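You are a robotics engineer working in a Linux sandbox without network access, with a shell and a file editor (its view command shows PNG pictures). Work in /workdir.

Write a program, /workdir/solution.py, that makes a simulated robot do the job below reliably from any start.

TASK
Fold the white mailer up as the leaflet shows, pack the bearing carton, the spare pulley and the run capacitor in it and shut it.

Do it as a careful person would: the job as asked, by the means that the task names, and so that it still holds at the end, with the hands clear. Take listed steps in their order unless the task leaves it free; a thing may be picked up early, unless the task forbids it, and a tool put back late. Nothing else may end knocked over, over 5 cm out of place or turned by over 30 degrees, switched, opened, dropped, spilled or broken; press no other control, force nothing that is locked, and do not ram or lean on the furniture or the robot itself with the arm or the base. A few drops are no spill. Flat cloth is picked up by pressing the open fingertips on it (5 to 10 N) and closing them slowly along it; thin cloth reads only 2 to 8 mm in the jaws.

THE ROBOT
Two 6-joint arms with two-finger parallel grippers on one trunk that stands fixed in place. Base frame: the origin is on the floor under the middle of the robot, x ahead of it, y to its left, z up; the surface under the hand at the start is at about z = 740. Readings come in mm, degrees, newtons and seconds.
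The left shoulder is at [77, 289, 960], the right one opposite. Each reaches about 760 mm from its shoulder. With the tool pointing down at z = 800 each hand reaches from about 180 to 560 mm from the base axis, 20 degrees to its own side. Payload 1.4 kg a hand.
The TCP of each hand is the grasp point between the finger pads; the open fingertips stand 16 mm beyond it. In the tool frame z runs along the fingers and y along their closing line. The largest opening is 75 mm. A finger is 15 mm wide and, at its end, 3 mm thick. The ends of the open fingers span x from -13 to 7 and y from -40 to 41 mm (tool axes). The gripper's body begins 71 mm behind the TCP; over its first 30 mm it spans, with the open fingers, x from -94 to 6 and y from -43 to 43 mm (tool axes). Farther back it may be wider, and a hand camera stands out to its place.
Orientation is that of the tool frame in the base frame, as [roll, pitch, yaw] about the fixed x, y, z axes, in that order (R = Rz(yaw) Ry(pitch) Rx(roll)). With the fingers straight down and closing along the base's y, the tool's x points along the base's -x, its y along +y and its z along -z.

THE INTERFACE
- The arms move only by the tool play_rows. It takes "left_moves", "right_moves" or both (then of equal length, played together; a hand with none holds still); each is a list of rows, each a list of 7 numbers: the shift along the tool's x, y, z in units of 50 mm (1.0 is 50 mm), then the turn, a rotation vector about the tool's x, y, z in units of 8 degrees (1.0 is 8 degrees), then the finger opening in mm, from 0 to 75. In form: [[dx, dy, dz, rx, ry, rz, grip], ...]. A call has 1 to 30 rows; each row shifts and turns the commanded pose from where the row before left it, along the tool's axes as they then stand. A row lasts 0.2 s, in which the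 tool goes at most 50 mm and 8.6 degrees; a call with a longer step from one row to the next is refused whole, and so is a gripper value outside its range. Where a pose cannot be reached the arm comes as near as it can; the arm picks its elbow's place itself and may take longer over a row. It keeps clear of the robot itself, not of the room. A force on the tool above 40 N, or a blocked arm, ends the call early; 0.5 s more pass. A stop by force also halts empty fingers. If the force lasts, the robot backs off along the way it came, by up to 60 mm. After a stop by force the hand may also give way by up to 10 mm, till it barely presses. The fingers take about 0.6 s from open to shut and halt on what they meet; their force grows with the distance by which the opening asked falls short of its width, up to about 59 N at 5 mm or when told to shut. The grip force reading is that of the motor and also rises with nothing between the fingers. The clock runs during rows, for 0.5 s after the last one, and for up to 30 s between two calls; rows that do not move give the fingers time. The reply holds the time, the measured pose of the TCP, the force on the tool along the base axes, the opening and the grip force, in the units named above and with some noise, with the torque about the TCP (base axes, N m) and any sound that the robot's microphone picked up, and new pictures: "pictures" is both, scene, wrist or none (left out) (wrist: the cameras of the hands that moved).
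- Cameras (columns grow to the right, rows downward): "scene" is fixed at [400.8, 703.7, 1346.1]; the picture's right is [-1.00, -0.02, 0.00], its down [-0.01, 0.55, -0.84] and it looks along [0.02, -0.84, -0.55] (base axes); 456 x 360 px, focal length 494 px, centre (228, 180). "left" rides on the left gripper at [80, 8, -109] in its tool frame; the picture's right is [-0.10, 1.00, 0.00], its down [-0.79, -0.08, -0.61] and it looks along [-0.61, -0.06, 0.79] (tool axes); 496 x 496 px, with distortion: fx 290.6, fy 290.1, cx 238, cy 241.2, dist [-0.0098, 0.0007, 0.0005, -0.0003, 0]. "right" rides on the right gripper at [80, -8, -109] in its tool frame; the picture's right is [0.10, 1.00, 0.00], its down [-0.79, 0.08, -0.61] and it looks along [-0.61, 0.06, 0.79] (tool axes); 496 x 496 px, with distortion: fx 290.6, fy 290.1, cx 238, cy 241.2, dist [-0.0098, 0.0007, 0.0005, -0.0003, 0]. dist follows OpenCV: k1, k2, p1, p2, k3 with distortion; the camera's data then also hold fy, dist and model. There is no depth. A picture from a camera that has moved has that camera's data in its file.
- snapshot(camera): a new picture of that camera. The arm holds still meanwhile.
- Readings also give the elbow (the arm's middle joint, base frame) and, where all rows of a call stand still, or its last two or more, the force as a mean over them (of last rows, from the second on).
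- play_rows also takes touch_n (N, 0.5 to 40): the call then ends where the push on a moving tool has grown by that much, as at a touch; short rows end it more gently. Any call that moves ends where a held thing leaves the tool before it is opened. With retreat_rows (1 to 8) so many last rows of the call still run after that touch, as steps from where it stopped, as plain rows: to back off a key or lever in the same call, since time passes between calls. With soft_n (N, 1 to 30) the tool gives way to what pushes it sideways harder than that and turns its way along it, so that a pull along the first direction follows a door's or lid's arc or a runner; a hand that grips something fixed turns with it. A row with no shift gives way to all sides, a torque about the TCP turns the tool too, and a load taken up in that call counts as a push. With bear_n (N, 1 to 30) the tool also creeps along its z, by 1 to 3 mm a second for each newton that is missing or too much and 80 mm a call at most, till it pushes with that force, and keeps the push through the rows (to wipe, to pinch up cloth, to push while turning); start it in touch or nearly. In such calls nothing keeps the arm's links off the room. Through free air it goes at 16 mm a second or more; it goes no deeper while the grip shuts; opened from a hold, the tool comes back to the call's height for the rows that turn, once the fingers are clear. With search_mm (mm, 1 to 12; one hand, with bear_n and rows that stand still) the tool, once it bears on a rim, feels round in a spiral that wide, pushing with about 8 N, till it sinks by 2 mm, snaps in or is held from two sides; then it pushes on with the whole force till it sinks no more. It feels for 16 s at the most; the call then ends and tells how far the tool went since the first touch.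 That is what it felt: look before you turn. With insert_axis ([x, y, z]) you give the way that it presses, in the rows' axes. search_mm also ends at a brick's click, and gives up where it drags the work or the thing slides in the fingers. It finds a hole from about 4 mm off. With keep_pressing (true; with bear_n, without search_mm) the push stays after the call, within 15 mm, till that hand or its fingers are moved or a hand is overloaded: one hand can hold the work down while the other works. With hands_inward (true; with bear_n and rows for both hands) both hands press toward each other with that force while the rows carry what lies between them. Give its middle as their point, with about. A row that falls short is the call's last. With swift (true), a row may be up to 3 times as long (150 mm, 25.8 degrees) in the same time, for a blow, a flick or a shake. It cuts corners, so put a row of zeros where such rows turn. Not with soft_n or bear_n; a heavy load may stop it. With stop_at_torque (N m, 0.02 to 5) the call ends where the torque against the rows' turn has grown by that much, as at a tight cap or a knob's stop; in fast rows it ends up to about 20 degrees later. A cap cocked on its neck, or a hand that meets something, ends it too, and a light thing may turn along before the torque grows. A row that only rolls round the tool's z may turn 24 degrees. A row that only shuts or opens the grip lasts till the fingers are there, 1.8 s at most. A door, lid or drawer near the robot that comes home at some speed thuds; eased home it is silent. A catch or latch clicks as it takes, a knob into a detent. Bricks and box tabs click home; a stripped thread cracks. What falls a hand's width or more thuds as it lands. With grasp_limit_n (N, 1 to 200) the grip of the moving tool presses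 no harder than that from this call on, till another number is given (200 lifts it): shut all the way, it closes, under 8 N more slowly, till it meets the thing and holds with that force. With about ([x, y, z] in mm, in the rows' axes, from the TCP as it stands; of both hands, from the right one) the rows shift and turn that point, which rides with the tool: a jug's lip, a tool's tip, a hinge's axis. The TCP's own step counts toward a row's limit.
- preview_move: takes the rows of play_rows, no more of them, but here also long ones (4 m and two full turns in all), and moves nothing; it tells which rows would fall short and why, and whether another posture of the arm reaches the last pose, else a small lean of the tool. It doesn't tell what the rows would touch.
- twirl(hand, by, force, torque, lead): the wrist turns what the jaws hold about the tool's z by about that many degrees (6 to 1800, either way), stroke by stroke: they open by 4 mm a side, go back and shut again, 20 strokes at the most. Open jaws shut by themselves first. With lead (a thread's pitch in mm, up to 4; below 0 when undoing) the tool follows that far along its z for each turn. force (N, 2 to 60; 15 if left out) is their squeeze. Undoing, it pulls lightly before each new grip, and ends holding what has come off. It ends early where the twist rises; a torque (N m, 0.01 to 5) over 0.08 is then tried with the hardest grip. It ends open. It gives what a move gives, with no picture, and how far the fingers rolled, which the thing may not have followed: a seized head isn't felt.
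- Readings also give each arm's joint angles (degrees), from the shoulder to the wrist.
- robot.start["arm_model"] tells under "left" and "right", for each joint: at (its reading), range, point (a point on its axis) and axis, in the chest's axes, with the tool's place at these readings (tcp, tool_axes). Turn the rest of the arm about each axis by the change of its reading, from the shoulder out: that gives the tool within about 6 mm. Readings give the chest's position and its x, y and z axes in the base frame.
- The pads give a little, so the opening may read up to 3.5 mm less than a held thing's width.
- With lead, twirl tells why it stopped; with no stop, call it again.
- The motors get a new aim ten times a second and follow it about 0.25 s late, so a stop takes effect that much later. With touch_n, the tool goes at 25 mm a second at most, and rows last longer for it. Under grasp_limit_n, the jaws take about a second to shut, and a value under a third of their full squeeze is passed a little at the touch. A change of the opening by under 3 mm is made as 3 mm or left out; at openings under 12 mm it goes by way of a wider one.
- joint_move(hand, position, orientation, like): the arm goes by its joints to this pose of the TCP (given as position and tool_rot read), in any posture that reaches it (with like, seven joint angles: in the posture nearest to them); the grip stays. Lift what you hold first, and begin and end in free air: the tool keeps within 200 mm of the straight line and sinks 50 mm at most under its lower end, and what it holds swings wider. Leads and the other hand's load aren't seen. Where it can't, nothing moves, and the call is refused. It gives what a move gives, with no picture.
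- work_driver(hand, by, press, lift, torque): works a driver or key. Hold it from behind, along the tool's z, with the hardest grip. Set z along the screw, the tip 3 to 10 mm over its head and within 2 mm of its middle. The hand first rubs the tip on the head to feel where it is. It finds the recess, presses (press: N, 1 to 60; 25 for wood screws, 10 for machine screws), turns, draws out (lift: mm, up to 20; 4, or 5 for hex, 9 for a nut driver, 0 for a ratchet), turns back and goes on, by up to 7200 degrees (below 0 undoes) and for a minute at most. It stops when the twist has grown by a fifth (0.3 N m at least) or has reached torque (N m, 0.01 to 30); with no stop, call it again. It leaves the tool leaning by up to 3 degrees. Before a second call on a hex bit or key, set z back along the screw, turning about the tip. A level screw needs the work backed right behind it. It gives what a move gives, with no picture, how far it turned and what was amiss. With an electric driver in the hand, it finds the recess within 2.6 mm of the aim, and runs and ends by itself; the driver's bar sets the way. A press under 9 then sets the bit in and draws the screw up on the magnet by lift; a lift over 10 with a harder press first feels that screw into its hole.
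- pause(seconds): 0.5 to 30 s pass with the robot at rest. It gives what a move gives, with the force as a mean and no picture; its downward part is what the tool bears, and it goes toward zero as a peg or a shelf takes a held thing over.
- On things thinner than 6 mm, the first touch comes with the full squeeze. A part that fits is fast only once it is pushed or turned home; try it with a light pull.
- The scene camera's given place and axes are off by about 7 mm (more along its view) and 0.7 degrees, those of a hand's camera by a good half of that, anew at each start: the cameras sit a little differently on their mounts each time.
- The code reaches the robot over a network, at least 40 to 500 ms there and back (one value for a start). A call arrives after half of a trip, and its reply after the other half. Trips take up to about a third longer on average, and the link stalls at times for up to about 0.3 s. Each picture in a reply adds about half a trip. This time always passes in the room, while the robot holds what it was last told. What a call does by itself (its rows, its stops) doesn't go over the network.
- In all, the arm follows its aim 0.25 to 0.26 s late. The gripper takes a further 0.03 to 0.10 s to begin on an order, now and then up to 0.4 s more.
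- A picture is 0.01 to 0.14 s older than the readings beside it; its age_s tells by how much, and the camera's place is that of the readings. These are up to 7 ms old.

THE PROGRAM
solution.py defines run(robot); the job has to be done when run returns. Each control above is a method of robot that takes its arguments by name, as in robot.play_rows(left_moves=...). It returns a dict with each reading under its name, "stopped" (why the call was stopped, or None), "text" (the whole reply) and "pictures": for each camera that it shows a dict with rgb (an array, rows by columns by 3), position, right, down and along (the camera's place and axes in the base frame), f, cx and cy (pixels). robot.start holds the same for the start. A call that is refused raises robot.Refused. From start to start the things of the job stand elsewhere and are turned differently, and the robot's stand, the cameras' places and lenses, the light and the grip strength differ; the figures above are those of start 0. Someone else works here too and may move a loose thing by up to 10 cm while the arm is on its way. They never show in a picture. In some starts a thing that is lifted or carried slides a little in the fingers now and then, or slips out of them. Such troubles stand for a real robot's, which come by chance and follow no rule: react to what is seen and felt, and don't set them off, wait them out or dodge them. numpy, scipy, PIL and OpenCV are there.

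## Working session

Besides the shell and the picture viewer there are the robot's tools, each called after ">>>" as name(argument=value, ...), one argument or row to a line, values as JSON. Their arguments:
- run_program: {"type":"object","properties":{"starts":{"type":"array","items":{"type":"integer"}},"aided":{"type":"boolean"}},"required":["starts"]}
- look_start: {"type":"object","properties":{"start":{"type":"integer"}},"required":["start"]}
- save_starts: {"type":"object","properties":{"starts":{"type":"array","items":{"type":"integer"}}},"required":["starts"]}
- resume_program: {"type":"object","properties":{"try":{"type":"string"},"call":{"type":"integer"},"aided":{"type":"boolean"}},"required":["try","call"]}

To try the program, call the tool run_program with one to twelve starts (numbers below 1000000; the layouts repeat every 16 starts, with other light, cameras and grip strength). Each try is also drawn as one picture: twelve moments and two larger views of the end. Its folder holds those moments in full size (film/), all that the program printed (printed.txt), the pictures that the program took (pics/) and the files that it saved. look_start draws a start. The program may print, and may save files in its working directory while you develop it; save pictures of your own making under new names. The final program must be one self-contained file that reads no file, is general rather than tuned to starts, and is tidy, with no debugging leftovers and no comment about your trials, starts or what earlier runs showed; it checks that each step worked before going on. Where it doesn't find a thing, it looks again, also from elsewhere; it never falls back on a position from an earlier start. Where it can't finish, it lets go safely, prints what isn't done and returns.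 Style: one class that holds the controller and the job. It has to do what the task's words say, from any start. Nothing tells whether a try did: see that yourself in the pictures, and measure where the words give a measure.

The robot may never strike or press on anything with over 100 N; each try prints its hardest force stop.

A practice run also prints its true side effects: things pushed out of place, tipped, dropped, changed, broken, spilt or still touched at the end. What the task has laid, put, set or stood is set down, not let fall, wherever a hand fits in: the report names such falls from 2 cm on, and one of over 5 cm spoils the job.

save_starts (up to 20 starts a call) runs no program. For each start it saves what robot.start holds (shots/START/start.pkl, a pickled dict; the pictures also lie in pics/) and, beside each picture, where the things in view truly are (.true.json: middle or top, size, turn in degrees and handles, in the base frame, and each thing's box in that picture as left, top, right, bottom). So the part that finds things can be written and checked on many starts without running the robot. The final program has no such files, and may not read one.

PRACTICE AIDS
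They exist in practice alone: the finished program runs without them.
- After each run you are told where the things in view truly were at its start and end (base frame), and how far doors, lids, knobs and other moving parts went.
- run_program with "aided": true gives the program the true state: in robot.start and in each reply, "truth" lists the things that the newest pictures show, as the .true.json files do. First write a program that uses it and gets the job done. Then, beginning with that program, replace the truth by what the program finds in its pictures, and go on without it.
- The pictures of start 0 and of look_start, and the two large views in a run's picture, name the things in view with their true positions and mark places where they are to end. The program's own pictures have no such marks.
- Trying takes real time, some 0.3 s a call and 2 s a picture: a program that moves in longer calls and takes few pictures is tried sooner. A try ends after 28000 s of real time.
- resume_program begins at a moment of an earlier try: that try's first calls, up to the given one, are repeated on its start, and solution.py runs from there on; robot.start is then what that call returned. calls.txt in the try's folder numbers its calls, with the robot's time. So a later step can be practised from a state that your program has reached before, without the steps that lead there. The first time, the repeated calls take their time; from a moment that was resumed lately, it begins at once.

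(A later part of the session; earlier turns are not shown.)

```bash
cd /workdir; sed -n 266,470p p/job.py
```

```text
            spots = (spots - room.origin @ (1, 1j, 0)) / (room.R[:, 0] @ (1, 1j, 0))
            return spots.real, spots.imag

        Rs, ts = frames(self.shaped(dict.fromkeys(PLACE, 0.0)))
        corners = np.vstack([panel.outline @ R[:, :2].T + t for R, t, panel in zip(Rs, ts, PANELS.values())])
        corners = corners[cv2.convexHull(corners[:, :2].astype('f4'), returnPoints=False).ravel()]
        x, y = in_room(corners[:, :2])
        y = y - 0.2 * (corners[:, 2:] - TABLE)
        x[:, 0] = y[:, 0] = 0
        wrist = in_room([(stage.wrist, 0)])
        beyond = [x - room.right, np.minimum(y - room.back - 2, np.maximum(x - room.board + 20, y - room.back - 150)),
                  room.front - in_room(PANELS['floor'].outline)[1], (wrist[0] + 45 - room.right) / 2, (wrist[1] + 35 - room.back) / 2]
        cost += sum(np.maximum(distance.max(0) / 4, 0) ** 2 for distance in beyond)
        parts = [part for part in PARTS if part in self.blocks]
        hit = self.way_gaps(stage, places, np.reshape([self.blocks[part][0] for part in parts], (-1, 3))) < 40
        cost += hit @ np.array([40 if part in immovable else 3 for part in parts])

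        def shun(place):
            cost[np.linalg.norm((places - place) * (1, 1, 2.5), axis=1) < 20] += 15

        for _, place in self.cramped:
            shun(place)
        choices = []
        for _ in range(25):
            choices.append((places[cost.argmin()], [part for part, hits in zip(parts, hit[cost.argmin()]) if hits]))
            if self.suits(*choices[-1]):
                return choices[-1]
            shun(choices[-1][0])
        return choices[0]

    def suits(self, place, cleared):
        """Whether the moves that have lacked room would have it at a place, once some parts are out of the way."""
        shape, blocks = self.shape, self.blocks
        self.shape, self.blocks = self.shaped(dict(zip(PLACE, place))), {name: blocks[name] for name in blocks if name not in cleared}
        moves = [move for move, _ in self.cramped if all(name in self.blocks for name in move.touch if name in PARTS)]
        roomy = all(any(self.plan(way, 45)[1] > 2 for way in (move, *move.twins)) for move in moves[-2:])
        self.shape, self.blocks = shape, blocks
        return roomy

    def settle(self, stage):
        """See to it that the mailer lies level where the hands can do a stage of the work, with no part in their way."""
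        immovable = set()
        for _ in range(9):
            self.search()
            place, in_way = self.work_place(stage, immovable)
            _, room, move = self.easiest(self.tilting) if self.shape['tipped'] else (0, 0, None)
            if room > 1:
                self.bend_back(self.make_way(move))
            elif self.clear_way(stage, place, in_way):
                immovable.clear()
            elif not immovable.issuperset(in_way):
                immovable.update(in_way)
            elif np.linalg.norm((place - self.spot()) * (1, 1, 2.5)) < 11 or not self.slide(place):
                return

    def clear_way(self, stage, place, in_way):
        """Move a part out of the mailer's way or, while the lid is still flat, a far one nearer; returns whether one was."""
        reaches = {part: reach(self.blocks[part][0]) for part in PARTS if part in self.blocks}
        for part in sorted(reaches, key=reaches.get):
            if part in in_way or (stage is EARS and self.shape['back'] < 10 and reaches[part] > 645):
                spots = [spot for spot in self.free_spots(part, stage, place) if part in in_way or reach(spot) < reaches[part] - 30]
                if any(self.drag(part, spot, 0) for spot in spots):
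                    return True
        return False

    # ------------------------------------------------------------ ears, wings and side walls

    def sweeping(self, hand, flap):
        panel, wing = PANELS[flap], 'wing' in flap
        heights, leans, reach = ((178, 192, 205), (20, 55, 90), 175) if wing else ((-100, -92, -85), (-20, 10, 70), 150)

        def make(flip, height, lean, nod):
            R, t = frame(self.shape, panel.parent)
            out, inward, up = R @ panel.out, R[:, 2], R[:, 1] * np.sign(height)
            hinge = R @ (panel.hinge + EY * height) + t
            tool = axes(inward * sin(nod) - (up * cos(lean) + out * sin(lean)) * cos(nod), flip * inward)

            def key(angle, radius, grip, push):
                force = (inward * cos(angle) - out * sin(angle)) * push
                return key_at(hinge + (out * cos(angle) + inward * sin(angle)) * radius, tool, grip, force,
                              TIP + EY * flip * grip / 2, {flap: max(self.shape[flap], angle + 10)})

            start = np.clip(self.shape[flap], -35, 70) - 42
            keys = [key(a, 40, OPEN, np.clip(a / 80, 0, 1.3)) for a in np.linspace(start, 118, 7)]
            shut, wide = key(reach, 36, 36 * sin(reach) + 6, 0)._replace(touch=(panel.parent,)), key(125, 42, OPEN, 0)
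            return [backed(keys[0], 50), *keys, shut, wide, backed(wide, 60)._replace(change={flap: 95})]

        return Move(hand, make, [heights, leans, (-25, 0, 25)], (flap,))

    def fold_round(self, hand, flap):
        """While the other hand holds its parent, sweep a standing flap round with one finger and squeeze it flat."""
        holder = OTHER[hand]
        self.hold(self.holding_lid(holder) if 'wing' in flap else self.holding_front(holder))
        self.observe(hand)
        move = self.sweeping(hand, flap)
        first, *keys, wide, last = move.make(*self.choose(move))
        self.travel(hand, first)
        self.expect({flap: 85}, 30)
        self.move(hand, keys, hold=3, grasp_limit_n=200)
        self.move(hand, [wide, last])
        self.leave(holder)
        self.watch(hand)
        self.observe(holder, flap)

    def side_key(self, hand, flip, point, lean, nod, grip, change, force=ZERO):
        """The inner fingertip at a point, the hand leaning out over its own side wall and nodding to the front."""
        s, floor = SIDE[hand], frame(self.shape, 'floor')[0]
        tool = axes(floor @ (-s * sin(lean) * cos(nod), sin(nod), -cos(lean) * cos(nod)),
                    floor @ (flip * s * cos(lean), 0, -flip * sin(lean)))
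        return key_at(point, tool, grip, force, TIP - EY * flip * (grip / 2 + 1.5), change)

    def pressing(self, hand, change={}):
        """Pressing the top of a rolled side wall down with the side of the shut fingers."""
        def make(flip, spot, nod):
            return [self.side_key(hand, flip, self.on('floor', (SIDE[hand] * 72, spot, z)), 55, nod, 0, change, -UP * push)
                    for z, push in ((88, 0), (63, 13))]

        return Move(hand, make, [(-25, 0, 20), (-10, 20, 55)], [f'{hand} {part}' for part in SIDE_PARTS])

    def rolling(self, hand):
        """Lifting a side flap, unless it has been rolled before and stands, then rolling it over and seating it."""
        s, (outer, top, inner, *ears) = SIDE[hand], (f'{hand} {part}' for part in SIDE_PARTS)

        def bent(wall, bend):
            return {outer: wall, top: bend / 2, inner: bend / 2, **dict.fromkeys(ears, 90)}

        def make(flip, spot, low_lean, low_pitch, pitch):
            (floor, centre), key = frame(self.shape, 'floor'), partial(self.side_key, hand, flip)
            lift = [key(floor @ (s * x, spot, z) + centre, low_lean, low_pitch, 0, {'tilt': s * 8})
                    for x, z in ((255, 25), (238, 8), (204, 8))]
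            for wall, bend, push in ((25, 10, 0.5), (50, 20, 1), (85, 20, 2)):
                R, t = frame(self.shaped(bent(wall, bend)), inner)
                lift.append(key(R @ (s * 203, spot, -3) + t, low_lean, low_pitch, 0, bent(wall, bend), R[:, 2] * push))
            keys = []
            for x, z, low, bend, push in ((66, 88, 38, 35, 3), (52, 72, 34, 80, 3), (64, 62, 34, 95, 6), (52, 52, 32, 110, 4),
                                          (62, 36, 30, 140, 4), (71, 25, 25, 160, 3)):
                lean = np.degrees(np.arctan2(z - low, 95 - x))
                keys.append(key(floor @ (s * x, spot, z) + centre, lean, pitch + (low_pitch - pitch) * lean / 60,
                                np.hypot(z - low, 95 - x) - 1.5, bent(90, bend), -UP * push - floor[:, 0] * s * 2 * (lean > 0)))
            if self.shape[top] + self.shape[inner] > 35:
                keys[0] = backed(keys[0], 0, 5)
                lift = [keys[0]._replace(p=keys[0].p + floor @ (s * 95, 0, -20), change={})]
            keys += [key(floor @ (s * x, spot, z) + centre, 0, pitch, grip, bent(90, 180), -UP * push)
                     for x, z, grip, push in ((83.5, 25, 10, 2), (72, 25, 34, 0), (60, 90, 60, 0))]
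            return lift + keys + self.pressing(hand, bent(90, 180)).make(flip, spot, low_pitch)

        spots = (-20, 0, 20) if self.latched else (24, 34, 40)
        return Move(hand, make, [spots, (49, 53, 65), (-10, 20, 55), (0, 28, 55)], (outer, top, inner, 'table', *ears))

    def roll_side(self, hand):
        """While the other hand holds the mailer, get a finger under a side flap, and push it up and over the ears.

        The first time, the back wall leans back meanwhile, so that the flap does not jam under the edge of its ear,
        and the finger pushes near the back, in line with the holding hand, so that the mailer does not swing round.
        """
        s, holder, self.clicks = SIDE[hand], OTHER[hand], 0
        for _ in range(3):
            self.observe(hand)
            move, upright = self.rolling(hand), self.shape['back']
            first, *keys = move.make(*self.choose(move))
            lift, roll, seat = keys[:-11], keys[-11:-5], keys[-5:]
            self.travel(hand, first)
            self.expect({f'{hand} outer': 45, f'{hand} top': 35, f'{hand} inner': 40}, 28)
            self.steady(holder, 3 if lift else 8, tilt=s * 8 * bool(lift), back=upright - 6 * (not self.latched))
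            if lift:
                self.move(hand, lift[:2], again=1)
                self.steady(holder, tilt=0.0)
                self.move(hand, lift[2:], step=5, grasp_limit_n=200)
            for i, key in enumerate(roll):
                self.move(hand, [key], hold=1, grasp_limit_n=200)
                if i == 1 and not self.latched:
                    self.steady(holder, back=upright)
            self.seat_tabs(hand, *seat)
            if self.clicks:
                self.latched.append(hand)
                self.shape.update(keys[-1].change, front=88, back=89)
                self.doubt.update(dict.fromkeys(keys[-1].change, 2))
                return
            self.move(hand, [backed(self.key[hand], 50)], step=15)
            self.expect(self.place(), 14)
        raise Stuck(f'the tabs of the {hand} wall do not catch')

    def seat_tabs(self, hand, shut, wide, above, over, on_top):
        """Squeeze a rolled side wall and stroke it down, ever harder till its tabs click into the floor; then press its top.

        A wall that does not go home at once is noted, to be pressed again later.
        """
        for height, grip, push in ((0, 1, 10), (8, 1, 14), (14, 10, 22)):
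            key = backed(shut, 0, height)._replace(force=shut.force)
            self.move(hand, [key])
            if self.squeeze(hand, 200) < 5.5:
                self.let_go(hand, [wide, above], step=15)
                return
            self.squeeze(hand, grip)
            self.move(hand, [key._replace(force=-UP * push)], hold=4)
            if self.clicks > 1:
                break
            self.let_go(hand, [key._replace(grip=18)], hold=1)
            if self.clicks > 1:
                break
        self.let_go(hand, [wide, above, over], step=15, grasp_limit_n=200)
        if not self.move(hand, [on_top], hold=2) or height > 0:
            self.stiff_walls.add(hand)
        self.let_go(hand, [over], step=15)
```

```bash
cd /workdir; sed -n 470,640p p/job.py
```

```text
    def press_wall(self):
        """Press a wall that went home stiffly right down, now that the mailer needs no holding."""
        move = self.make_way(self.pressing(self.stiff_walls.pop()))
        over, on_top = move.make(*self.approach(move))
        self.expect(self.place(), 8)
        self.move(move.hand, [on_top, on_top._replace(force=on_top.force * 1.4)], hold=3, again=1)
        self.let_go(move.hand, [over, backed(over, 20, 20)], step=15)
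        self.observe(move.hand)

    def holding_side(self, hand):
        def make(flip, spot, pitch):
            floor, centre = frame(self.shape, 'floor')
            key = key_at(floor @ (SIDE[hand] * 90, spot, 32) + centre,
                         axes(floor @ (0, sin(pitch), -cos(pitch)), flip * floor[:, 0]), 9, -UP * 8)
            return [backed(key, 55)._replace(grip=48), key]

        return Move(hand, make, [(-25, -5, 15), (0, 25, 55)], [f'{hand} {part}' for part in SIDE_PARTS])

    def open_ears(self):
        """The sides on which the front ear still stands out over a flat flap."""
        return [side for side in HANDS if self.shape[f'{side} front ear'] < 73 and self.shape[f'{side} outer'] < 25]

    def first_side(self):
        """Fold a front ear in; once both are, raise the back wall and roll one side wall over the ears."""
        self.settle(WALLS)
        holder = 'right' if self.shape['y'] < 0 else 'left'
        if len(self.open_ears()) != 1:
            self.best_values(self.rolling(OTHER[holder]), NOTHING)
        for side in self.open_ears():
            return self.fold_round(side, f'{side} front ear')
        self.raise_back(holder)
        try:
            self.roll_side(OTHER[holder])
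        except Stuck:
            self.steady(holder, 3, tilt=0.0, back=55)
            raise

    def second_side(self):
        """Hold the mailer by its finished side wall and roll the other one."""
        holder = self.latched[0]
        if not self.squeezing[OTHER[holder]]:
            self.settle(WALLS)
            for side in self.open_ears():
                return self.fold_round(side, f'{side} front ear')
            self.watch(OTHER[holder])
        self.take(self.holding_side(holder), thickness=3 * CARD + 1)
        self.steady(holder)
        if self.squeezing[OTHER[holder]]:
            self.leave(OTHER[holder])
        self.watch(OTHER[holder])
        self.roll_side(OTHER[holder])
        self.leave(holder)
        self.expect({'lid': self.shape['lid']}, 6)
        self.observe(OTHER[holder])

    # ------------------------------------------------------------ packing

    def part_key(self, centre, across, pitch, grip):
        """The jaws on both sides of a part that stands at a point, their tips just over what it stands on."""
        tool = axes(-UP, across) @ turn(-EY * pitch)
        corner = centre + cross(UP, across) * (14 - pitch / 3) + UP * (3.5 + 20 * max(0, -sin(pitch)))
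        return key_at(corner, tool, grip, at=TIP + 10 * EX)

    def carrying(self, hand, part):
        half, slot = PARTS[part].half, PARTS[part].slot

        def make(flip, pitch, back):
            centre, R, _ = self.lying(part)
            pick = self.part_key(centre - UP * half[2], R @ turn(UP * flip[0]) @ EX, pitch, OPEN)._replace(touch=(part, 'table'))
            floor, middle = frame(self.shape, 'floor')
            put = self.part_key(floor @ (*slot, CARD / 2) + middle, flip[1] * floor[:, 0], pitch + back, 2 * half[0] + 6)
            put = put._replace(touch=('floor', *PARTS), force=-UP * 2)
            return [backed(pick, 40, 45), pick, backed(pick, 0, 90), backed(put, 0, 85), backed(put, 0, 40), put]

        return Move(hand, make, [(-10, 15, 45), (-12, 0, 12)], flips=[(a, s) for a in PARTS[part].turns for s in (1, -1)])

    def pick_up(self, move, part, least):
        """Shut the jaws on a part, at least so wide, at a move's second waypoint; returns the move's waypoints."""
        hover, pick, *keys = move.make(*self.approach(move))
        self.expect({}, 0)
        self.part_weight[part] = 0.0
        self.move(move.hand, [backed(pick, 10, 25), pick], step=12, hold=1)
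        if not least - 6 < self.squeeze(move.hand, 30) < 2 * PARTS[part].half[0] + 3:
            self.let_go(move.hand, [pick, pick, hover], step=15)
            raise Stuck(f'the {part} was not caught')
        return hover, pick, *keys

    def carry(self, move, part):
        """Take a part and set it down in the mailer."""
        hand, width = move.hand, 2 * PARTS[part].half[0]
        hover, pick, lifted, over, _, put = self.pick_up(move, part, width)
        self.move(hand, [lifted._replace(grip=width)], step=15)
        del self.blocks[part]
        try:
            if self.gap(hand) > width - 8:
                self.travel(hand, over._replace(grip=width))
        except Stuck:
            self.move(hand, [lifted, pick._replace(grip=width)])
            self.let_go(hand, [pick, pick, hover], step=15)
            raise
        if self.gap(hand) < width - 8:
            self.let_go(hand, [self.key[hand]._replace(grip=OPEN)], step=15)
            raise Stuck(f'the {part} slipped out')
        self.move(hand, [put], hold=2)
        if self.gap(hand) > width - 8:
            self.packed.add(part)
        self.let_go(hand, [put._replace(force=ZERO)] * 3 + [over], step=12)
        self.observe(hand)

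    def dragging(self, hand, thing, goal, stretched=False):
        """Drawing the middle of a part's or a panel's top to a point; stretched out on its side, the hand reaches farthest."""
        def make(flip, roll, far, near):
            if thing in PANELS:
                top = self.on(thing, (*PANELS[thing].outline.mean(0), CARD / 2))
            else:
                top = self.lying(thing)[0] + UP * PARTS[thing].half[2]
            shift, keys = goal - top, []
            for t in np.linspace(0, 1, 4):
                ahead = unit((top + shift * t - SHOULDER[hand]) * (1, 1, 0))
                lean = far + (near - far) * t
                tool = axes(ahead * sin(lean) - UP * cos(lean), cross(UP, ahead)) @ turn(UP * (flip + roll))
                corner = TIP - EX * 10 * np.clip(tool[2, 0] * 4, -1, 1)
                pull = unit(shift) * (1, 1, 0)
                keys.append(key_at(top + shift * t + pull * lead + UP * lift, tool, 0, -UP * 5 + pull * 2 * (t > 0), corner))
            return [backed(keys[0], 20, 40)._replace(grip=30), *keys, backed(keys[-1], 20, 40)._replace(grip=30)]

        lead, lift = (0, 3) if stretched else (8, 1)
        if stretched:
            return Move(hand, make, [(-10, 0, 10), (25, 40, 58), (10, 35, 55)], (thing, 'table'), (90, -90))
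        return Move(hand, make, [(-55, 0, 55), (0, 22, 31), (0, 22, 31)], (thing, 'table'), (0,))

    def draw_along(self, move):
        """Draw a thing along the table with the fingertips pressed on its top; returns the hand that did."""
        hand, keys = move.hand, move.make(*self.approach(move))
        self.expect({}, 0)
        self.move(hand, [backed(keys[1], 0, 8), keys[1]], hold=1)
        start = self.here(hand).p - keys[1].p
        self.move(hand, keys[2:-1], hold=1)
        self.catch_up(hand, start)
        self.let_go(hand, [backed(keys[-2]), keys[-1]], step=15)
        return hand

    def fetching(self, hand, part, goal, lift=2):
        """Taking a part by one end, with the fingers leaning, and moving it low over the table or the mailer's floor."""
        model = PARTS[part]

        def make(flip, pitch, twist, short):
            centre, R, _ = self.lying(part)
            across = R @ turn(UP * (flip + twist)) @ EX
            pick = self.part_key(centre - UP * model.half[2] + cross(UP, across) * short, across, pitch, opening)
            put = pick._replace(p=pick.p + (goal - centre) * (1, 1, 0))
            held = [backed(key, 0, up)._replace(grip=2 * model.half[0]) for key, up in ((pick, lift), (put, lift), (put, 1))]
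            return [backed(pick, 20, 65), pick, *held, put, backed(put, 20, 65)]

        if part in self.packed:
            opening, ranges = 2 * model.half[0] + 12, [(-5, 15, 35), (-5, 0, 5), (-14, -5, 5)]
            return Move(hand, make, ranges, (part, 'floor', 'table'), (0, 180))
        opening, ranges = OPEN, [(0, 35, 52), (-24, 0, 24), (0, 0, 7 if model.round else model.body[1] - 3)]
        return Move(hand, make, ranges, (part, 'table'), range(0, 360, 45 if model.round else 90))

    def fetch(self, move, part):
        _, _, *held, put, last = self.pick_up(move, part, 2 * PARTS[part].body[1])
        self.move(move.hand, held, hold=1)
        self.let_go(move.hand, [put, put, last], step=15)
        return move.hand

    def drag(self, part, goal, least=-np.inf):
        """Move a part with a fingertip, or else between the jaws and over what is in its way, if there is so much room to."""
        free, top = self.free_lines(part, goal[None], 0)[0], goal + UP * PARTS[part].half[2]
        ways = [(lambda hand: self.dragging(hand, part, top), self.draw_along),
```

```bash
cd /workdir; cat w/s.sh; sh w/s.sh 076_start220 150 330 220
```

```text
# s.sh run from to [width]
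sed 's/  */ /g; s/\[ /[/g; s/\.\([] ]\)/\1/g; s,\.0\b,,g; s/ (the readings.*//; s/; the commanded.*//; s/the force on the tool passed its limit at//; s/stopped in row/row/; s/ hand)/)/; s/front=/f=/; s/back=/b=/' /workdir/runs/$1/out.txt | awk -v a=$2 -v b=$3 '{if($2+0>0 && $1!="plan")n=$2+0; if(n>=a && n<=b) print}' | grep -v '^==' | cut -c1-${4:-150}
# 156 l 2 [356 53 -61] f=84 lfe=-11 rfe=-11 run:13/84 
 SLIDE 156 [348 60 -68]
 plan l steering q9 gap28 90 [0 22]
# 163 l 2 [356 54 -61] f=84 lfe=-11 rfe=-11 run:13/84 
 SLIDE 163 [348 60 -68]
 plan l steering q9 gap28 90 [0 22]
# 170 l 2 [355 55 -61] f=84 lfe=-11 rfe=-11 run:13/84 
 SLIDE 170 [348 60 -68]
 plan l steering q9 gap28 90 [0 22]
# 177 l 2 [355 55 -61] f=84 lfe=-11 rfe=-11 run:13/84 
 plan r pinching q1 gap2 (1, 1) [79 -25 43]
# 182 r 2 [355 55 -61] f=84 lfe=-11 rfe=-13 run:13/84 
# 189 r 2 [354 53 -61] f=84 lfe=-11 lbe=9 rfe=-13 run:13/84 g[70]
 SLIDE 189 [348 60 -68]
 plan l steering q9 gap28 90 [0 22]
# 193 l 2 [354 53 -61] f=84 lfe=-11 lbe=9 rfe=-11 run:13/84 
# 199 l 2 [354 54 -61] f=84 lfe=-11 lbe=9 rfe=-11 run:13/84 
 SLIDE 199 [348 60 -68]
 plan l steering q9 gap28 90 [0 22]
# 206 l 2 [354 54 -61] f=84 lfe=-11 lbe=9 rfe=-11 run:13/84 
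 SLIDE 206 [348 60 -68]
 plan l steering q9 gap28 90 [0 22]
# 213 l 2 [354 54 -61] f=84 lfe=-11 lbe=9 rfe=-11 run:13/84 
 SLIDE 213 [348 60 -68]
 plan l steering q9 gap28 90 [0 22]
# 220 l 2 [355 54 -61] f=84 lfe=-11 lbe=9 rfe=-11 run:13/84 
 SLIDE 220 [348 60 -68]
 plan l steering q9 gap28 90 [0 22]
# 227 l 2 [354 55 -61] f=84 lfe=-11 lbe=9 rfe=-11 run:13/84 
 SLIDE 227 [348 60 -68]
 plan l steering q9 gap28 90 [0 22]
# 234 l 2 [354 55 -61] f=84 lfe=-11 lbe=9 rfe=-11 run:13/84 
 SLIDE 234 [348 60 -68]
 plan l steering q9 gap28 90 [0 22]
# 241 l 2 [355 55 -61] f=84 lfe=-11 lbe=9 rfe=-11 run:13/84 
 SLIDE 241 [348 60 -68]
 plan l steering q9 gap28 90 [0 22]
# 248 l 2 [355 55 -61] f=84 lfe=-11 lbe=9 rfe=-11 run:13/84 
 SLIDE 248 [348 60 -68]
 plan l steering q9 gap28 90 [0 22]
# 255 l 2 [354 55 -61] f=84 lfe=-11 lbe=9 rfe=-11 run:13/84 
 plan r pinching q1 gap2 (1, 1) [78 -25 43]
# 259 r 2 [355 55 -61] f=84 lfe=-11 lbe=9 rfe=-12 run:13/84 
TXT 263 row 20 (right): the arm was blocked (hand on something outside)
# 267 r 2 [361 39 -58] f=83 lfe=-11 lbe=11 rfe=-12 run:13/84 g[71]
 SLIDE 267 [348 60 -68]
 plan l steering q9 gap28 90 [0 22]
# 271 l 2 [361 39 -58] f=83 lfe=-11 lbe=11 rfe=-11 run:13/84 
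# 277 l 2 [360 47 -59] f=83 lfe=-11 lbe=11 rfe=-11 run:13/84 
 SLIDE 277 [348 60 -68]
 plan l steering q9 gap28 90 [0 22]
# 284 l 2 [359 49 -59] f=83 lfe=-11 lbe=11 rfe=-11 run:13/84 
 SLIDE 284 [348 60 -68]
 plan l steering q9 gap28 90 [0 22]
# 291 l 2 [359 51 -59] f=83 lfe=-11 lbe=11 rfe=-11 run:13/84 
 SLIDE 291 [348 60 -68]
 plan l steering q9 gap28 90 [0 22]
# 298 l 2 [358 52 -59] f=83 lfe=-11 lbe=11 rfe=-11 run:13/84 
 SLIDE 298 [348 60 -68]
 plan l steering q9 gap28 90 [0 22]
# 305 l 2 [357 53 -60] f=83 lfe=-11 lbe=11 rfe=-11 run:13/84 
 SLIDE 305 [348 60 -68]
 plan l steering q9 gap28 90 [0 22]
# 312 l 2 [357 54 -60] f=83 lfe=-11 lbe=11 rfe=-11 run:13/84 
 DRAG 312 spare pulley [451 299] [436 329]
 plan l dragging q40 gap34 0 [0 22 22]
# 315 l 2 [357 53 -60] f=83 lfe=-11 lbe=11 rfe=-11 run:13/84 
# 321 l 2 [357 53 -60] f=83 lfe=-11 lbe=11 rfe=-11 run:13/84 
 plan r pinching q1 gap3 (1, 1) [78 -25 47]
# 325 r 2 [357 54 -60] f=83 lfe=-11 lbe=11 rfe=-11 run:13/84 
TXT 329 row 20 (right): the arm was blocked (hand on something outside)
```

```bash
cd /workdir; cat p/xf.py; sh w/s.sh 076_start220 0 156 200
```

```text
def exp(c):
    here = np.r_[c.robot.start['left_position'], c.robot.start['right_position']]
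    k = min(range(16), key=lambda k: np.abs(here - np.r_[[pickle.load(open(f'/workdir/shots/{k}/start.pkl', 'rb'))[h + '_position'] for h in HANDS]].ravel()).sum())
    c.say('LAYOUT', k); F = dict(lid=k in (0, 5, 12, 15, 3, 13, 6), steer=k in (4, 6, 10, 15), n=0)
    easiest, move, repeat = Dev.easiest, Dev.move, Dev.repeat
    def easiest2(s, build):
        r = easiest(s, build)
        if F['steer'] and 'sliding' in r[2].make.__qualname__ and not s.latched and (k in (4, 10) or s.shape['back'] < 10): return r[0], -1, r[2]
        return r
    def move2(s, hand, keys, **o):
        f = sys._getframe(1)
        if f.f_code.co_name == 'shut_lid' and f.f_locals.get('shut') and len(f.f_locals.get('keys', ())) == 14 and 'key' in f.f_locals:
            i = next(j for j, x in enumerate(f.f_locals['keys']) if x is f.f_locals['key'])
            if F['lid'] and i == 6:
                s.say('  FORCED MISS', s.n); move(s, hand, [f.f_locals['keys'][j] for j in ((3, 0) if k % 2 else (4, 3, 2))])
            if F['lid'] and i >= 6 and k in (3, 12, 6): keys = [keys[0]._replace(p=keys[0].p - frame(s.shape, 'floor')[0][:, 1] * 25 + UP * 8)]
            r = move(s, hand, keys, **o)
            if i in (5, 6, 7, 9, 12): s.tell(f'shut{i}', (OTHER[hand],))
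            if i == 13: F['lid'] = False
            return r
        if f.f_code.co_name == 'roll_side': return MailerJob.move(s, hand, keys, **o)
        r = move(s, hand, keys, **o)
        if f.f_code.co_name == 'press_wall': s.off(hand)
        return r
    def walls(s):
        s.T = {}
        for cam in ('left', 'right', 'scene'): s.call('snapshot', camera=cam)
        s.say('  WALLS', s.n, {short(n): s.T[TNAME[n]]['now'] for n in ('left top', 'left inner', 'right top', 'right inner') if TNAME[n] in s.T})
    def repeat2(s, what, *a):
        if what.startswith('press'): s.say('  STIFF', s.stiff_walls, s.latched); s.stiff_walls |= set(s.latched[:1 + k % 2]); walls(s)
        repeat(s, what, *a)
        if what.startswith('press'): walls(s)
    Dev.easiest, Dev.move, Dev.repeat = easiest2, move2, repeat2
    try: c.survey(); c.work(); c.say('DONE')
    except Stuck as e: c.say('STUCK', e)
    c.hands_off()
    for h in HANDS: c.watch(h)
LAYOUT 4
# 37 l 2 [284 71 -61] run:12/69 
SURVEY 37 [282.6 71 -61.5] ref [11.9 2.5 -0.5] room -90 [-677.5 302.5 -137.5 357.5 -277.5] run:12/69 90s
 SLIDE 37 [356 0 -61]
 plan r dragging q7 gap2 0 [-8 17 25]
# 40 r 2 [284 71 -62] 
# 46 r 2 [336 26 -58] bea? run:26/-27 
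 SEARCH 50 ['bea'] 2 run:5/27
 SLIDE 50 [356 30 -58]
 plan r dragging q20 gap16 0 [0 22 22]
# 57 r 2 [345 30 -58] run:13/84 
 plan l pinching q7 gap31 (-1, 1) [35 -9 48]
# 62 l 2 [345 30 -58] run:13/84 
# 69 l 2 [344 29 -59] f=5 run:13/84 g[66]
 plan l pinching q7 gap29 (-1, 1) [34 -9 47]
# 77 l 2 [345 29 -59] f=18 run:13/84 g[68]
 plan l pinching q7 gap29 (-1, 1) [34 -9 48]
# 85 l 2 [346 30 -58] f=24 run:13/84 g[68]
 plan l pinching q8 gap30 (-1, 1) [32 -9 47]
# 92 l 2 [345 29 -58] f=42 run:13/84 g[11]
 plan l overbending q4 gap2 1 [52 -21 27 42]
# 102 l 2 [347 14 -58] f=81 lfe=-10 rfe=-10 !! lfe:5 run:13/84 g[3]
 plan l overbending q7 gap3 1 [-4 -18 26 10]
# 112 l 2 [348 13 -57] f=85 lfe=-11 rfe=-11 run:13/84 g[2]
 SLIDE 112 [348 60 -68]
 plan l steering q9 gap28 90 [0 22]
# 115 l 2 [348 13 -57] f=85 lfe=-11 rfe=-11 run:13/84 
# 121 l 2 [357 45 -60] f=84 lfe=-11 rfe=-11 run:13/84 
 SLIDE 121 [348 60 -68]
 plan l steering q9 gap28 90 [0 22]
# 128 l 2 [357 45 -60] f=84 lfe=-11 rfe=-11 run:13/84 
 SLIDE 128 [348 60 -68]
 plan l steering q9 gap28 90 [0 22]
# 135 l 2 [356 48 -60] f=84 lfe=-11 rfe=-11 run:13/84 
 SLIDE 135 [348 60 -68]
 plan l steering q9 gap28 90 [0 22]
# 142 l 2 [356 50 -60] f=84 lfe=-11 rfe=-11 run:13/84 
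 SLIDE 142 [348 60 -68]
 plan l steering q9 gap28 90 [0 22]
# 149 l 2 [356 52 -61] f=84 lfe=-11 rfe=-11 run:13/84 
 SLIDE 149 [348 60 -68]
 plan l steering q9 gap28 90 [0 22]
# 156 l 2 [356 53 -61] f=84 lfe=-11 rfe=-11 run:13/84 
 SLIDE 156 [348 60 -68]
 plan l steering q9 gap28 90 [0 22]
```

```bash
cd /workdir; sh w/s.sh 076_start220 330 760 200 | grep -v "plan l steering" | head -150
```

```text
# 333 r 2 [361 45 -59] f=83 lfe=-11 lbe=12 rfe=-11 run:13/84 g[71]
 plan r pinching q4 gap6 (1, 1) [81 -25 47]
# 341 r 2 [363 41 -58] f=83 lfe=-11 lbe=20 rfe=-11 run:13/84 g[68]
 plan r pinching q5 gap8 (1, 1) [83 -25 47]
# 349 r 2 [364 37 -58] f=83 lfe=-11 lbe=33 rfe=-11 run:13/84 g[68]
 plan r pinching q6 gap10 (1, 1) [85 -25 48]
TXT 352 row 25 (right): the arm was blocked (hand on something outside)
# 356 r 2 [364 37 -57] f=83 lfe=-11 lbe=66 rfe=-11 run:13/84 
 plan r pinching q7 gap11 (1, 1) [86 -25 48]
TXT 359 row 13 (right):  40 N
# 364 r 2 [365 37 -58] f=83 lfe=-11 lbe=66 rfe=-11 run:13/84 
 plan r pinching q6 gap11 (1, 1) [85 -25 48]
TXT 367 row 25 (right): the arm was blocked (hand on something outside)
# 372 r 2 [363 37 -57] f=83 lfe=-11 lbe=86 rfe=-11 run:13/84 
 plan l pinching q6 gap19 (1, 1) [85 21 47]
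# 376 l 2 [363 37 -57] f=83 lfe=-11 lbe=86 rfe=-11 run:13/84 
# 385 l 3 [359 39 -56] f=83 lfe=-11 lbe=86 rfe=-11 rbe=7 run:13/84 g[67]
 plan l pinching q6 gap22 (1, 1) [85 19 46]
# 388 l 2 [359 39 -56] f=83 lfe=-11 lbe=86 rfe=-11 rbe=7 run:13/84 
# 395 l 2 [354 43 -56] f=83 lfe=-11 lbe=86 rfe=-11 rbe=14 run:13/84 g[69]
 plan r pinching q7 gap11 (-1, 1) [86 -25 47]
# 399 r 2 [354 43 -56] f=83 lfe=-11 lbe=86 rfe=-11 rbe=14 run:13/84 
# 406 r 2 [352 45 -56] f=83 lfe=-11 lbe=85 rfe=-11 rbe=22 run:13/84 g[69]
 plan l pinching q7 gap23 (1, 1) [85 12 48]
# 410 l 2 [352 45 -56] f=83 lfe=-11 lbe=85 rfe=-11 rbe=22 run:13/84 
# 417 l 2 [348 49 -56] f=83 lfe=-11 lbe=85 rfe=-11 rbe=32 run:13/84 g[68]
 plan l pinching q8 gap22 (1, 1) [84 7 48]
TXT 420 row 25 (left): the arm was blocked (hand on something outside)
# 424 l 2 [350 50 -55] f=83 lfe=-11 lbe=85 rfe=-11 rbe=67 run:13/84 
 SLIDE 424 [356 60 -60]
 plan r steering q13 gap35 90 [0 22]
# 428 r 2 [350 50 -55] f=83 lfe=-11 lbe=85 rfe=-11 rbe=67 run:13/84 
# 434 r 2 [353 54 -55] f=83 lfe=-11 lbe=85 rfe=-11 rbe=67 run:13/84 
 SLIDE 434 [356 60 -60]
 plan r steering q13 gap35 90 [0 22]
# 441 r 2 [353 54 -56] f=83 lfe=-11 lbe=85 rfe=-11 rbe=67 run:13/84 
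 SLIDE 441 [356 60 -60]
 plan r steering q13 gap35 90 [0 22]
# 447 r 2 [354 56 -56] f=83 lfe=-11 lbe=85 rfe=-11 rbe=67 run:13/84 
 SLIDE 447 [356 60 -60]
 plan r steering q13 gap35 90 [0 22]
# 453 r 2 [354 56 -56] f=83 lfe=-11 lbe=85 rfe=-11 rbe=67 run:13/84 
 plan l pinching q6 gap24 (1, 1) [84 3 48]
# 457 l 2 [354 56 -56] f=83 lfe=-11 lbe=85 rfe=-11 rbe=67 run:13/84 
TXT 459 row 25 (left): the arm was blocked (hand on something outside)
# 464 l 2 [357 55 -56] f=83 lfe=-11 lbe=85 rfe=-11 rbe=84 run:13/84 
 plan l lifting q5 gap19 -1 [27 90 75]
# 468 l 2 [357 55 -56] f=83 lfe=-11 lbe=85 rfe=-11 rbe=84 run:13/84 
# 476 l 2 [357 54 -55] f=83 b=31 lfe=-11 lbe=86 rfe=-11 rbe=84 run:13/84 g[2]
 SLIDE 476 [364 150 -48]
 plan r steering q17 gap35 90 [0 22]
# 480 r 2 [357 54 -55] f=83 b=31 lfe=-11 lbe=86 rfe=-11 rbe=84 run:13/84 
# 486 r 2 [364 129 -56] f=82 b=28 lfe=-11 lbe=85 rfe=-11 rbe=84 rw=3 run:13/84 
 plan l lifting q6 gap12 -1 [47 90 93]
# 490 l 2 [364 129 -56] f=82 b=28 lfe=-11 lbe=85 rfe=-11 rbe=84 run:13/84 
# 498 l 2 [364 128 -56] f=82 b=41 lfe=-11 lbe=86 rfe=-11 rbe=84 run:13/84 g[2]
 DRAG 498 bearing carton [377 413] [423 503]
 plan l dragging q21 gap52 0 [0 22 22]
# 501 l 2 [364 128 -56] f=82 b=41 lfe=-11 lbe=86 rfe=-11 rbe=84 run:13/84 
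# 509 l 3 [364 128 -56] f=82 b=41 lfe=-11 lbe=86 rfe=-11 rbe=84 run:13/84 
 DRAG 509 spare pulley [445 329] [505 374]
 plan l dragging q34 gap-0 0 [-55 7 16]
# 512 l 2 [362 118 -52] f=82 b=39 lfe=-11 lbe=86 rfe=-11 rbe=84 run:13/84 
# 517 l 2 [362 116 -51] f=82 b=39 lfe=-11 lbe=86 rfe=-11 rbe=84 !! y:4 run:13/84 
 SLIDE 517 [420 195 -76]
# 520 l 2 [362 116 -51] f=82 b=39 lfe=-11 lbe=86 rfe=-11 rbe=84 run:13/84 
# 531 l 4 [417 182 -56] f=82 b=36 lfe=-11 lbe=86 rfe=-11 rbe=84 run:13/84 
 SLIDE 531 [412 195 -84]
# 535 l 2 [417 181 -56] f=82 b=36 lfe=-11 lbe=86 rfe=-11 rbe=84 run:11/-90 
# 545 l 4 [424 190 -57] f=82 b=36 lfe=-11 lbe=86 rfe=-11 rbe=84 run:11/-90 
 SLIDE 545 [412 195 -84]
# 548 l 2 [425 190 -57] f=82 b=36 lfe=-11 lbe=86 rfe=-11 rbe=84 run:12/-90 
# 558 l 4 [425 191 -57] f=82 b=36 lfe=-11 lbe=86 rfe=-11 rbe=84 run:12/-90 
 SLIDE 558 [412 195 -84]
# 561 l 2 [425 191 -57] f=82 b=36 lfe=-11 lbe=86 rfe=-11 rbe=84 run:11/-87 
# 571 l 4 [426 191 -57] f=82 b=36 lfe=-11 lbe=86 rfe=-11 rbe=84 run:11/-87 
 SLIDE 571 [404 195 -80]
# 574 l 2 [426 192 -57] f=82 b=36 lfe=-11 lbe=86 rfe=-11 rbe=84 run:10/81 
# 584 l 4 [425 192 -57] f=82 b=36 lfe=-11 lbe=86 rfe=-11 rbe=84 run:10/81 
 SLIDE 584 [404 195 -80]
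# 587 l 2 [425 192 -57] f=82 b=36 lfe=-11 lbe=86 rfe=-11 rbe=84 run:8/81 
# 597 l 4 [425 192 -57] f=82 b=36 lfe=-11 lbe=86 rfe=-11 rbe=84 run:8/81 
 SLIDE 597 [404 195 -80]
# 600 l 2 [425 193 -57] f=82 b=36 lfe=-11 lbe=86 rfe=-11 rbe=84 run:11/-90 
# 610 l 4 [425 193 -57] f=82 b=36 lfe=-11 lbe=86 rfe=-11 rbe=84 run:11/-90 
TROUBLE 610 make the first side wall the right hand has no room 
# 613 l 2 [425 193 -57] f=82 b=36 lfe=-11 lbe=86 rfe=-11 rbe=84 run:14/-90 
 DRAG 613 run capacitor [290 441] [245 456]
 plan l dragging q7 gap32 0 [-55 17 3]
# 616 l 2 [425 193 -57] f=82 b=36 lfe=-11 lbe=86 rfe=-11 rbe=83 !! y:4 
# 623 l 2 [425 193 -57] f=82 b=36 lfe=-11 lbe=86 rfe=-11 rbe=84 !! y:4 
 SLIDE 623 [388 210 -84]
# 626 l 2 [425 193 -57] f=82 b=36 lfe=-11 lbe=86 rfe=-11 rbe=84 
# 636 l 4 [414 207 -58] f=80 b=35 lfe=-11 lbe=86 rfe=-11 rbe=84 
 SLIDE 636 [388 210 -84]
# 639 l 2 [414 207 -58] f=80 b=35 lfe=-11 lbe=86 rfe=-11 rbe=84 
# 649 l 4 [412 209 -58] f=80 b=36 lfe=-11 lbe=86 rfe=-11 rbe=84 
 SLIDE 649 [388 210 -84]
# 652 l 2 [413 209 -58] f=80 b=36 lfe=-11 lbe=86 rfe=-11 rbe=84 
# 662 l 4 [412 209 -58] f=80 b=36 lfe=-11 lbe=86 rfe=-11 rbe=84 
 SLIDE 662 [388 210 -84]
# 665 l 2 [412 209 -58] f=80 b=36 lfe=-11 lbe=86 rfe=-11 rbe=84 
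# 675 l 4 [411 209 -58] f=80 b=36 lfe=-11 lbe=86 rfe=-11 rbe=84 
 SLIDE 675 [388 210 -84]
# 678 l 2 [411 209 -58] f=80 b=36 lfe=-11 lbe=86 rfe=-11 rbe=84 
# 688 l 4 [411 210 -58] f=80 b=35 lfe=-11 lbe=86 rfe=-11 rbe=84 
 SLIDE 688 [388 210 -84]
# 691 l 2 [411 210 -58] f=80 b=35 lfe=-11 lbe=86 rfe=-11 rbe=84 
# 701 l 4 [410 210 -58] f=80 b=36 lfe=-11 lbe=86 rfe=-11 rbe=84 
 SLIDE 701 [388 210 -84]
# 704 l 2 [410 210 -58] f=80 b=36 lfe=-11 lbe=86 rfe=-11 rbe=84 
# 714 l 4 [409 211 -58] f=80 b=36 lfe=-11 lbe=86 rfe=-11 rbe=84 
 SLIDE 714 [388 210 -84]
# 717 l 2 [409 211 -58] f=80 b=36 lfe=-11 lbe=86 rfe=-11 rbe=84 
# 727 l 4 [409 211 -58] f=80 b=35 lfe=-11 lbe=86 rfe=-11 rbe=84 
 plan r holding_front q13 gap14 -1 [49 24]
# 731 r 2 [409 211 -58] f=80 b=35 lid=-3 lfe=-11 lbe=86 rfe=-11 rbe=84 run:20/-44 
# 738 l 2 [409 211 -59] f=86 b=35 lid=-3 lfe=-11 lbe=86 rfe=-11 rbe=84 g[2]
TROUBLE 738 make the first side wall the left hand has no room 
# 742 r 2 [406 210 -59] f=85 b=35 lid=-3 lfe=-11 lbe=86 rfe=-11 rbe=84 run:16/-77 
 SLIDE 742 [388 210 -84]
# 746 l 2 [406 210 -59] f=85 b=35 lfe=-11 lbe=86 rfe=-11 rbe=84 run:16/-77 
# 756 l 4 [406 210 -59] f=84 b=35 lfe=-11 lbe=86 rfe=-11 rbe=84 run:16/-77 
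 SLIDE 756 [388 210 -84]
# 759 l 2 [406 210 -59] f=84 b=35 lfe=-11 lbe=86 rfe=-11 rbe=84 run:6/67 
```

```bash
cd /workdir; grep -H "LAYOUT\|FORCED" runs/076_*/out.txt; grep -n "TROUBLE\|STUCK" runs/076_start211/out.txt runs/076_start208/out.txt | cut -c1-200
```

```text
runs/076_start208/out.txt:LAYOUT 13
runs/076_start209/out.txt:LAYOUT 5
runs/076_start209/out.txt:  FORCED MISS 734
runs/076_start211/out.txt:LAYOUT 9
runs/076_start212/out.txt:LAYOUT 4
runs/076_start213/out.txt:LAYOUT 14
runs/076_start214/out.txt:LAYOUT 11
runs/076_start216/out.txt:LAYOUT 0
runs/076_start216/out.txt:  FORCED MISS 601
runs/076_start217/out.txt:LAYOUT 0
runs/076_start217/out.txt:  FORCED MISS 616
runs/076_start218/out.txt:LAYOUT 14
runs/076_start220/out.txt:LAYOUT 4
runs/076_start221/out.txt:LAYOUT 11
runs/076_start223/out.txt:LAYOUT 15
runs/076_start223/out.txt:  FORCED MISS 668
runs/076_start211/out.txt:151:TROUBLE 451 pack the parts the run capacitor was not caught 
runs/076_start211/out.txt:156:TROUBLE 465 pack the parts the run capacitor was not caught 
runs/076_start211/out.txt:163:TROUBLE 483 pack the parts the run capacitor was not caught 
runs/076_start211/out.txt:180:TROUBLE 567 pack the parts the run capacitor is not where it was 
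runs/076_start211/out.txt:185:TROUBLE 584 pack the parts the run capacitor is not where it was 
runs/076_start211/out.txt:190:TROUBLE 601 pack the parts the run capacitor is not where it was 
runs/076_start211/out.txt:198:TROUBLE 625 pack the parts the right arm is stopped on its way 
runs/076_start211/out.txt:203:TROUBLE 644 pack the parts the run capacitor is not where it was 
runs/076_start211/out.txt:208:TROUBLE 661 pack the parts the run capacitor is not where it was 
runs/076_start211/out.txt:213:TROUBLE 678 pack the parts the run capacitor is not where it was 
runs/076_start211/out.txt:218:TROUBLE 698 pack the parts the run capacitor is not where it was 
runs/076_start211/out.txt:223:TROUBLE 715 pack the parts the run capacitor is not where it was 
runs/076_start211/out.txt:228:TROUBLE 732 pack the parts the run capacitor is not where it was 
runs/076_start211/out.txt:233:TROUBLE 749 pack the parts the run capacitor is not where it was 
runs/076_start211/out.txt:238:TROUBLE 769 pack the parts the run capacitor is not where it was 
runs/076_start211/out.txt:243:TROUBLE 786 pack the parts the run capacitor is not where it was 
runs/076_start211/out.txt:248:TROUBLE 803 pack the parts the run capacitor is not where it was 
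runs/076_start208/out.txt:222:STUCK could not shut the lid: it does not stay
```

```bash
cd /workdir; ls runs/076_start211; grep -n "capacitor\|cap" runs/076_start211/out.txt | cut -c1-220 | head -40
```

```text
calls.txt
film
film.png
in493.pkl
in525.pkl
in559.pkl
in576.pkl
in593.pkl
in611.pkl
in636.pkl
in653.pkl
in670.pkl
in689.pkl
in707.pkl
in724.pkl
in741.pkl
in761.pkl
in778.pkl
in795.pkl
in809.pkl
in815.pkl
ob100.pkl
ob107.pkl
ob111.pkl
ob122.pkl
ob132.pkl
ob142.pkl
ob145.pkl
ob153.pkl
ob161.pkl
ob169.pkl
ob176.pkl
ob182.pkl
ob189.pkl
ob192.pkl
ob199.pkl
ob207.pkl
ob215.pkl
ob225.pkl
ob231.pkl
ob237.pkl
ob243.pkl
ob254.pkl
ob257.pkl
ob265.pkl
ob268.pkl
ob275.pkl
ob278.pkl
ob284.pkl
ob292.pkl
ob296.pkl
ob302.pkl
ob311.pkl
ob315.pkl
ob322.pkl
ob355.pkl
ob36.pkl
ob364.pkl
ob388.pkl
ob399.pkl
ob406.pkl
ob409.pkl
ob413.pkl
ob417.pkl
ob42.pkl
ob421.pkl
ob431.pkl
ob440.pkl
ob446.pkl
ob454.pkl
ob459.pkl
ob468.pkl
ob477.pkl
ob486.pkl
ob49.pkl
ob507.pkl
ob518.pkl
ob540.pkl
ob553.pkl
ob57.pkl
ob570.pkl
ob587.pkl
ob604.pkl
ob629.pkl
ob647.pkl
ob65.pkl
ob664.pkl
ob68.pkl
ob682.pkl
ob701.pkl
ob718.pkl
ob73.pkl
ob735.pkl
ob753.pkl
ob76.pkl
ob772.pkl
ob789.pkl
ob806.pkl
ob827.pkl
ob83.pkl
ob833.pkl
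ob844.pkl
ob848.pkl
ob854.pkl
ob862.pkl
ob866.pkl
ob88.pkl
ob880.pkl
ob891.pkl
ob903.pkl
ob928.pkl
ob96.pkl
out.txt
pics
printed.txt
se39.pkl
se471.pkl
se501.pkl
se533.pkl
se567.pkl
se584.pkl
se601.pkl
se625.pkl
se644.pkl
se661.pkl
se678.pkl
se698.pkl
se715.pkl
se732.pkl
se749.pkl
se769.pkl
se786.pkl
se803.pkl
se823.pkl
solution.py
st122.pkl
st132.pkl
st142.pkl
st153.pkl
st161.pkl
st169.pkl
st176.pkl
st182.pkl
st189.pkl
st199.pkl
st207.pkl
st215.pkl
st225.pkl
st231.pkl
st237.pkl
st243.pkl
st254.pkl
st265.pkl
st292.pkl
st311.pkl
st348.pkl
st39.pkl
st391.pkl
st413.pkl
st424.pkl
st440.pkl
st454.pkl
st468.pkl
st486.pkl
st49.pkl
st518.pkl
st553.pkl
st57.pkl
st570.pkl
st587.pkl
st604.pkl
st629.pkl
st647.pkl
st65.pkl
st664.pkl
st682.pkl
st701.pkl
st718.pkl
st73.pkl
st735.pkl
st753.pkl
st772.pkl
st789.pkl
st806.pkl
st823.pkl
st83.pkl
st844.pkl
st862.pkl
st880.pkl
st903.pkl
st929.pkl
survey.pkl
144:  DRAG 424 run capacitor [492.  89.] [428.  25.]
151:TROUBLE 451 pack the parts the run capacitor was not caught 
156:TROUBLE 465 pack the parts the run capacitor was not caught 
163:TROUBLE 483 pack the parts the run capacitor was not caught 
180:TROUBLE 567 pack the parts the run capacitor is not where it was 
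185:TROUBLE 584 pack the parts the run capacitor is not where it was 
190:TROUBLE 601 pack the parts the run capacitor is not where it was 
203:TROUBLE 644 pack the parts the run capacitor is not where it was 
208:TROUBLE 661 pack the parts the run capacitor is not where it was 
213:TROUBLE 678 pack the parts the run capacitor is not where it was 
218:TROUBLE 698 pack the parts the run capacitor is not where it was 
223:TROUBLE 715 pack the parts the run capacitor is not where it was 
228:TROUBLE 732 pack the parts the run capacitor is not where it was 
233:TROUBLE 749 pack the parts the run capacitor is not where it was 
238:TROUBLE 769 pack the parts the run capacitor is not where it was 
243:TROUBLE 786 pack the parts the run capacitor is not where it was 
248:TROUBLE 803 pack the parts the run capacitor is not where it was 
251:  DRAG 806 run capacitor [ 422. -178.] [ 772. -167.]
252:  DRAG 806 run capacitor [ 422. -178.] [ 772. -104.]
253:  DRAG 806 run capacitor [ 422. -178.] [783. -51.]
254:  DRAG 806 run capacitor [ 422. -178.] [ 825. -114.]
255:  DRAG 806 run capacitor [ 422. -178.] [ 772. -167.]
256:  DRAG 806 run capacitor [ 422. -178.] [ 772. -104.]
257:  DRAG 806 run capacitor [ 422. -178.] [783. -51.]
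258:  DRAG 806 run capacitor [ 422. -178.] [ 825. -114.]
```

```bash
cd /workdir; sh w/s.sh 076_start211 340 570 220; sh w/s.sh 076_start211 800 840 220
```

```text
TXT 345 heard: click, click
 plan l holding_side q13 gap24 -1 [-5 25]
TXT 349 left hand out of reach, approached as far as the arm can: row 20 (row 20: the arm would meet the other arm; short by 14 mm and 4 degrees)
TXT 351 right hand out of reach, approached as far as the arm can: row 2 (row 2: the arm would meet the other arm; short by 9 mm and 2 degrees)
# 355 l 2 [385 -169 -91] f=88 b=92 rfe=84 rbe=85 g[8, 9]
# 364 r 2 [385 -172 -92] f=88 b=91 rfe=84 rbe=80 g[9]
 plan r rolling q11 gap-1 -1 [-2 49 17 32]
TXT 382 heard: click, click
# 388 r 2 [387 -165 -92] f=89 b=89 lid=5 run:8/4 g[8, 9]
 STIFF set() ['left', 'right']
 WALLS 391 {'lt': 90.5, 'li': 88.8, 'rt': 93.4, 'ri': 85.9}
 plan l pressing q22 gap16 1 [-8 20]
# 399 l 4 [389 -183 -92] f=89 b=89 run:8/4 
 plan l pressing q26 gap15 1 [0 20]
# 406 l 4 [389 -159 -93] f=89 b=89 run:8/4 
 plan l pressing q27 gap15 1 [0 20]
# 409 l 2 [388 -156 -94] f=89 b=89 run:8/4 
 at 410 [-80 -13 58.4] [-80 -13 58.4] turn [-1.3 0.3 -1.2] F [-6.5 -3.5 23 ] gap 0
# 413 l 2 [388 -156 -94] f=89 b=89 run:8/4 
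 plan r pressing q15 gap15 -1 [0 20]
# 417 r 2 [388 -155 -94] f=89 b=89 
 at 418 [78.4 -24.3 59.3] [78.4 -24.3 59.3] turn [-5.4 2.2 0 ] F [6.1 -1.7 27 ] gap 0
# 421 r 2 [388 -155 -94] f=89 b=89 
 WALLS 424 {'lt': 93.1, 'rt': 93.5, 'ri': 85.8}
 DRAG 424 run capacitor [492 89] [428 25]
 plan r dragging q7 gap13 0 [-3 24 26]
# 431 r 3 [388 -155 -94] f=89 b=89 
# 440 r 3 [388 -155 -94] f=89 b=89 
 plan r carrying q7 gap2 (0, -1) [28 -1]
# 446 r 3 [388 -155 -94] f=89 b=89 
TROUBLE 451 pack the parts the run capacitor was not caught 
# 454 r 2 [388 -156 -94] f=89 b=89 g[39]
 plan r carrying q6 gap2 (0, -1) [30 -1]
# 459 r 3 [388 -155 -94] f=89 b=89 
TROUBLE 465 pack the parts the run capacitor was not caught 
# 468 r 2 [388 -155 -94] f=89 b=89 run? g[0]
 SEARCH 471 ['run'] 2 
 plan r carrying q7 gap2 (0, -1) [38 -4]
# 477 r 3 [388 -155 -94] f=89 b=89 
TXT 480 heard: thud row 1 (right):  40 N
TROUBLE 483 pack the parts the run capacitor was not caught 
# 486 r 2 [388 -155 -94] f=89 b=90 run? g[0]
 INSIDE 493 {} true {'bea': [-323, 179, 7], 'spa': [-55, 244, 7]}
 SEARCH 501 ['run'] 8 
 plan l carrying q7 gap-0 (270, -1) [23 -1]
# 507 l 3 [388 -155 -94] f=89 b=89 
# 518 l 2 [387 -154 -94] f=89 b=89 g[50]
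 INSIDE 525 {'bea': [-34, -14]} true {'bea': [-36, -11, 10], 'spa': [-56, 245, 8]}
 SEARCH 533 ['run'] 8 
 plan r carrying q8 gap-0 (135, -1) [36 10]
# 540 r 3 [387 -154 -94] f=89 b=89 
# 553 r 3 [387 -154 -94] f=89 b=89 g[47]
 INSIDE 559 {'bea': [-36, -13], 'spa': [15, 30]} true {'bea': [-36, -11, 10], 'spa': [18, 29, 10]}
 SEARCH 567 ['run'] 8 
TROUBLE 567 pack the parts the run capacitor is not where it was 
# 570 r 2 [387 -154 -94] f=89 b=90 run? 
 SEARCH 803 ['run'] 8 
TROUBLE 803 pack the parts the run capacitor is not where it was 
# 806 r 2 [387 -154 -94] f=89 b=89 
 DRAG 806 run capacitor [422 -178] [772 -167]
 DRAG 806 run capacitor [422 -178] [772 -104]
 DRAG 806 run capacitor [422 -178] [783 -51]
 DRAG 806 run capacitor [422 -178] [825 -114]
 DRAG 806 run capacitor [422 -178] [772 -167]
 DRAG 806 run capacitor [422 -178] [772 -104]
 DRAG 806 run capacitor [422 -178] [783 -51]
 DRAG 806 run capacitor [422 -178] [825 -114]
 INSIDE 809 {'bea': [-33, -13], 'spa': [18, 29]} true {'bea': [-36, -11, 10], 'spa': [18, 29, 10]}
 INSIDE 815 {'bea': [-32, -12], 'spa': [19, 29]} true {'bea': [-36, -11, 10], 'spa': [19, 29, 10]}
 SEARCH 823 ['run'] 8 
 plan l holding_lid q7 gap23 -1 [27 51 0]
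# 827 l 2 [387 -154 -94] f=89 b=89 
# 833 r 2 [387 -154 -94] f=89 b=89 g[2]
 plan r sweeping q13 gap11 -1 [192 64 -19]
```

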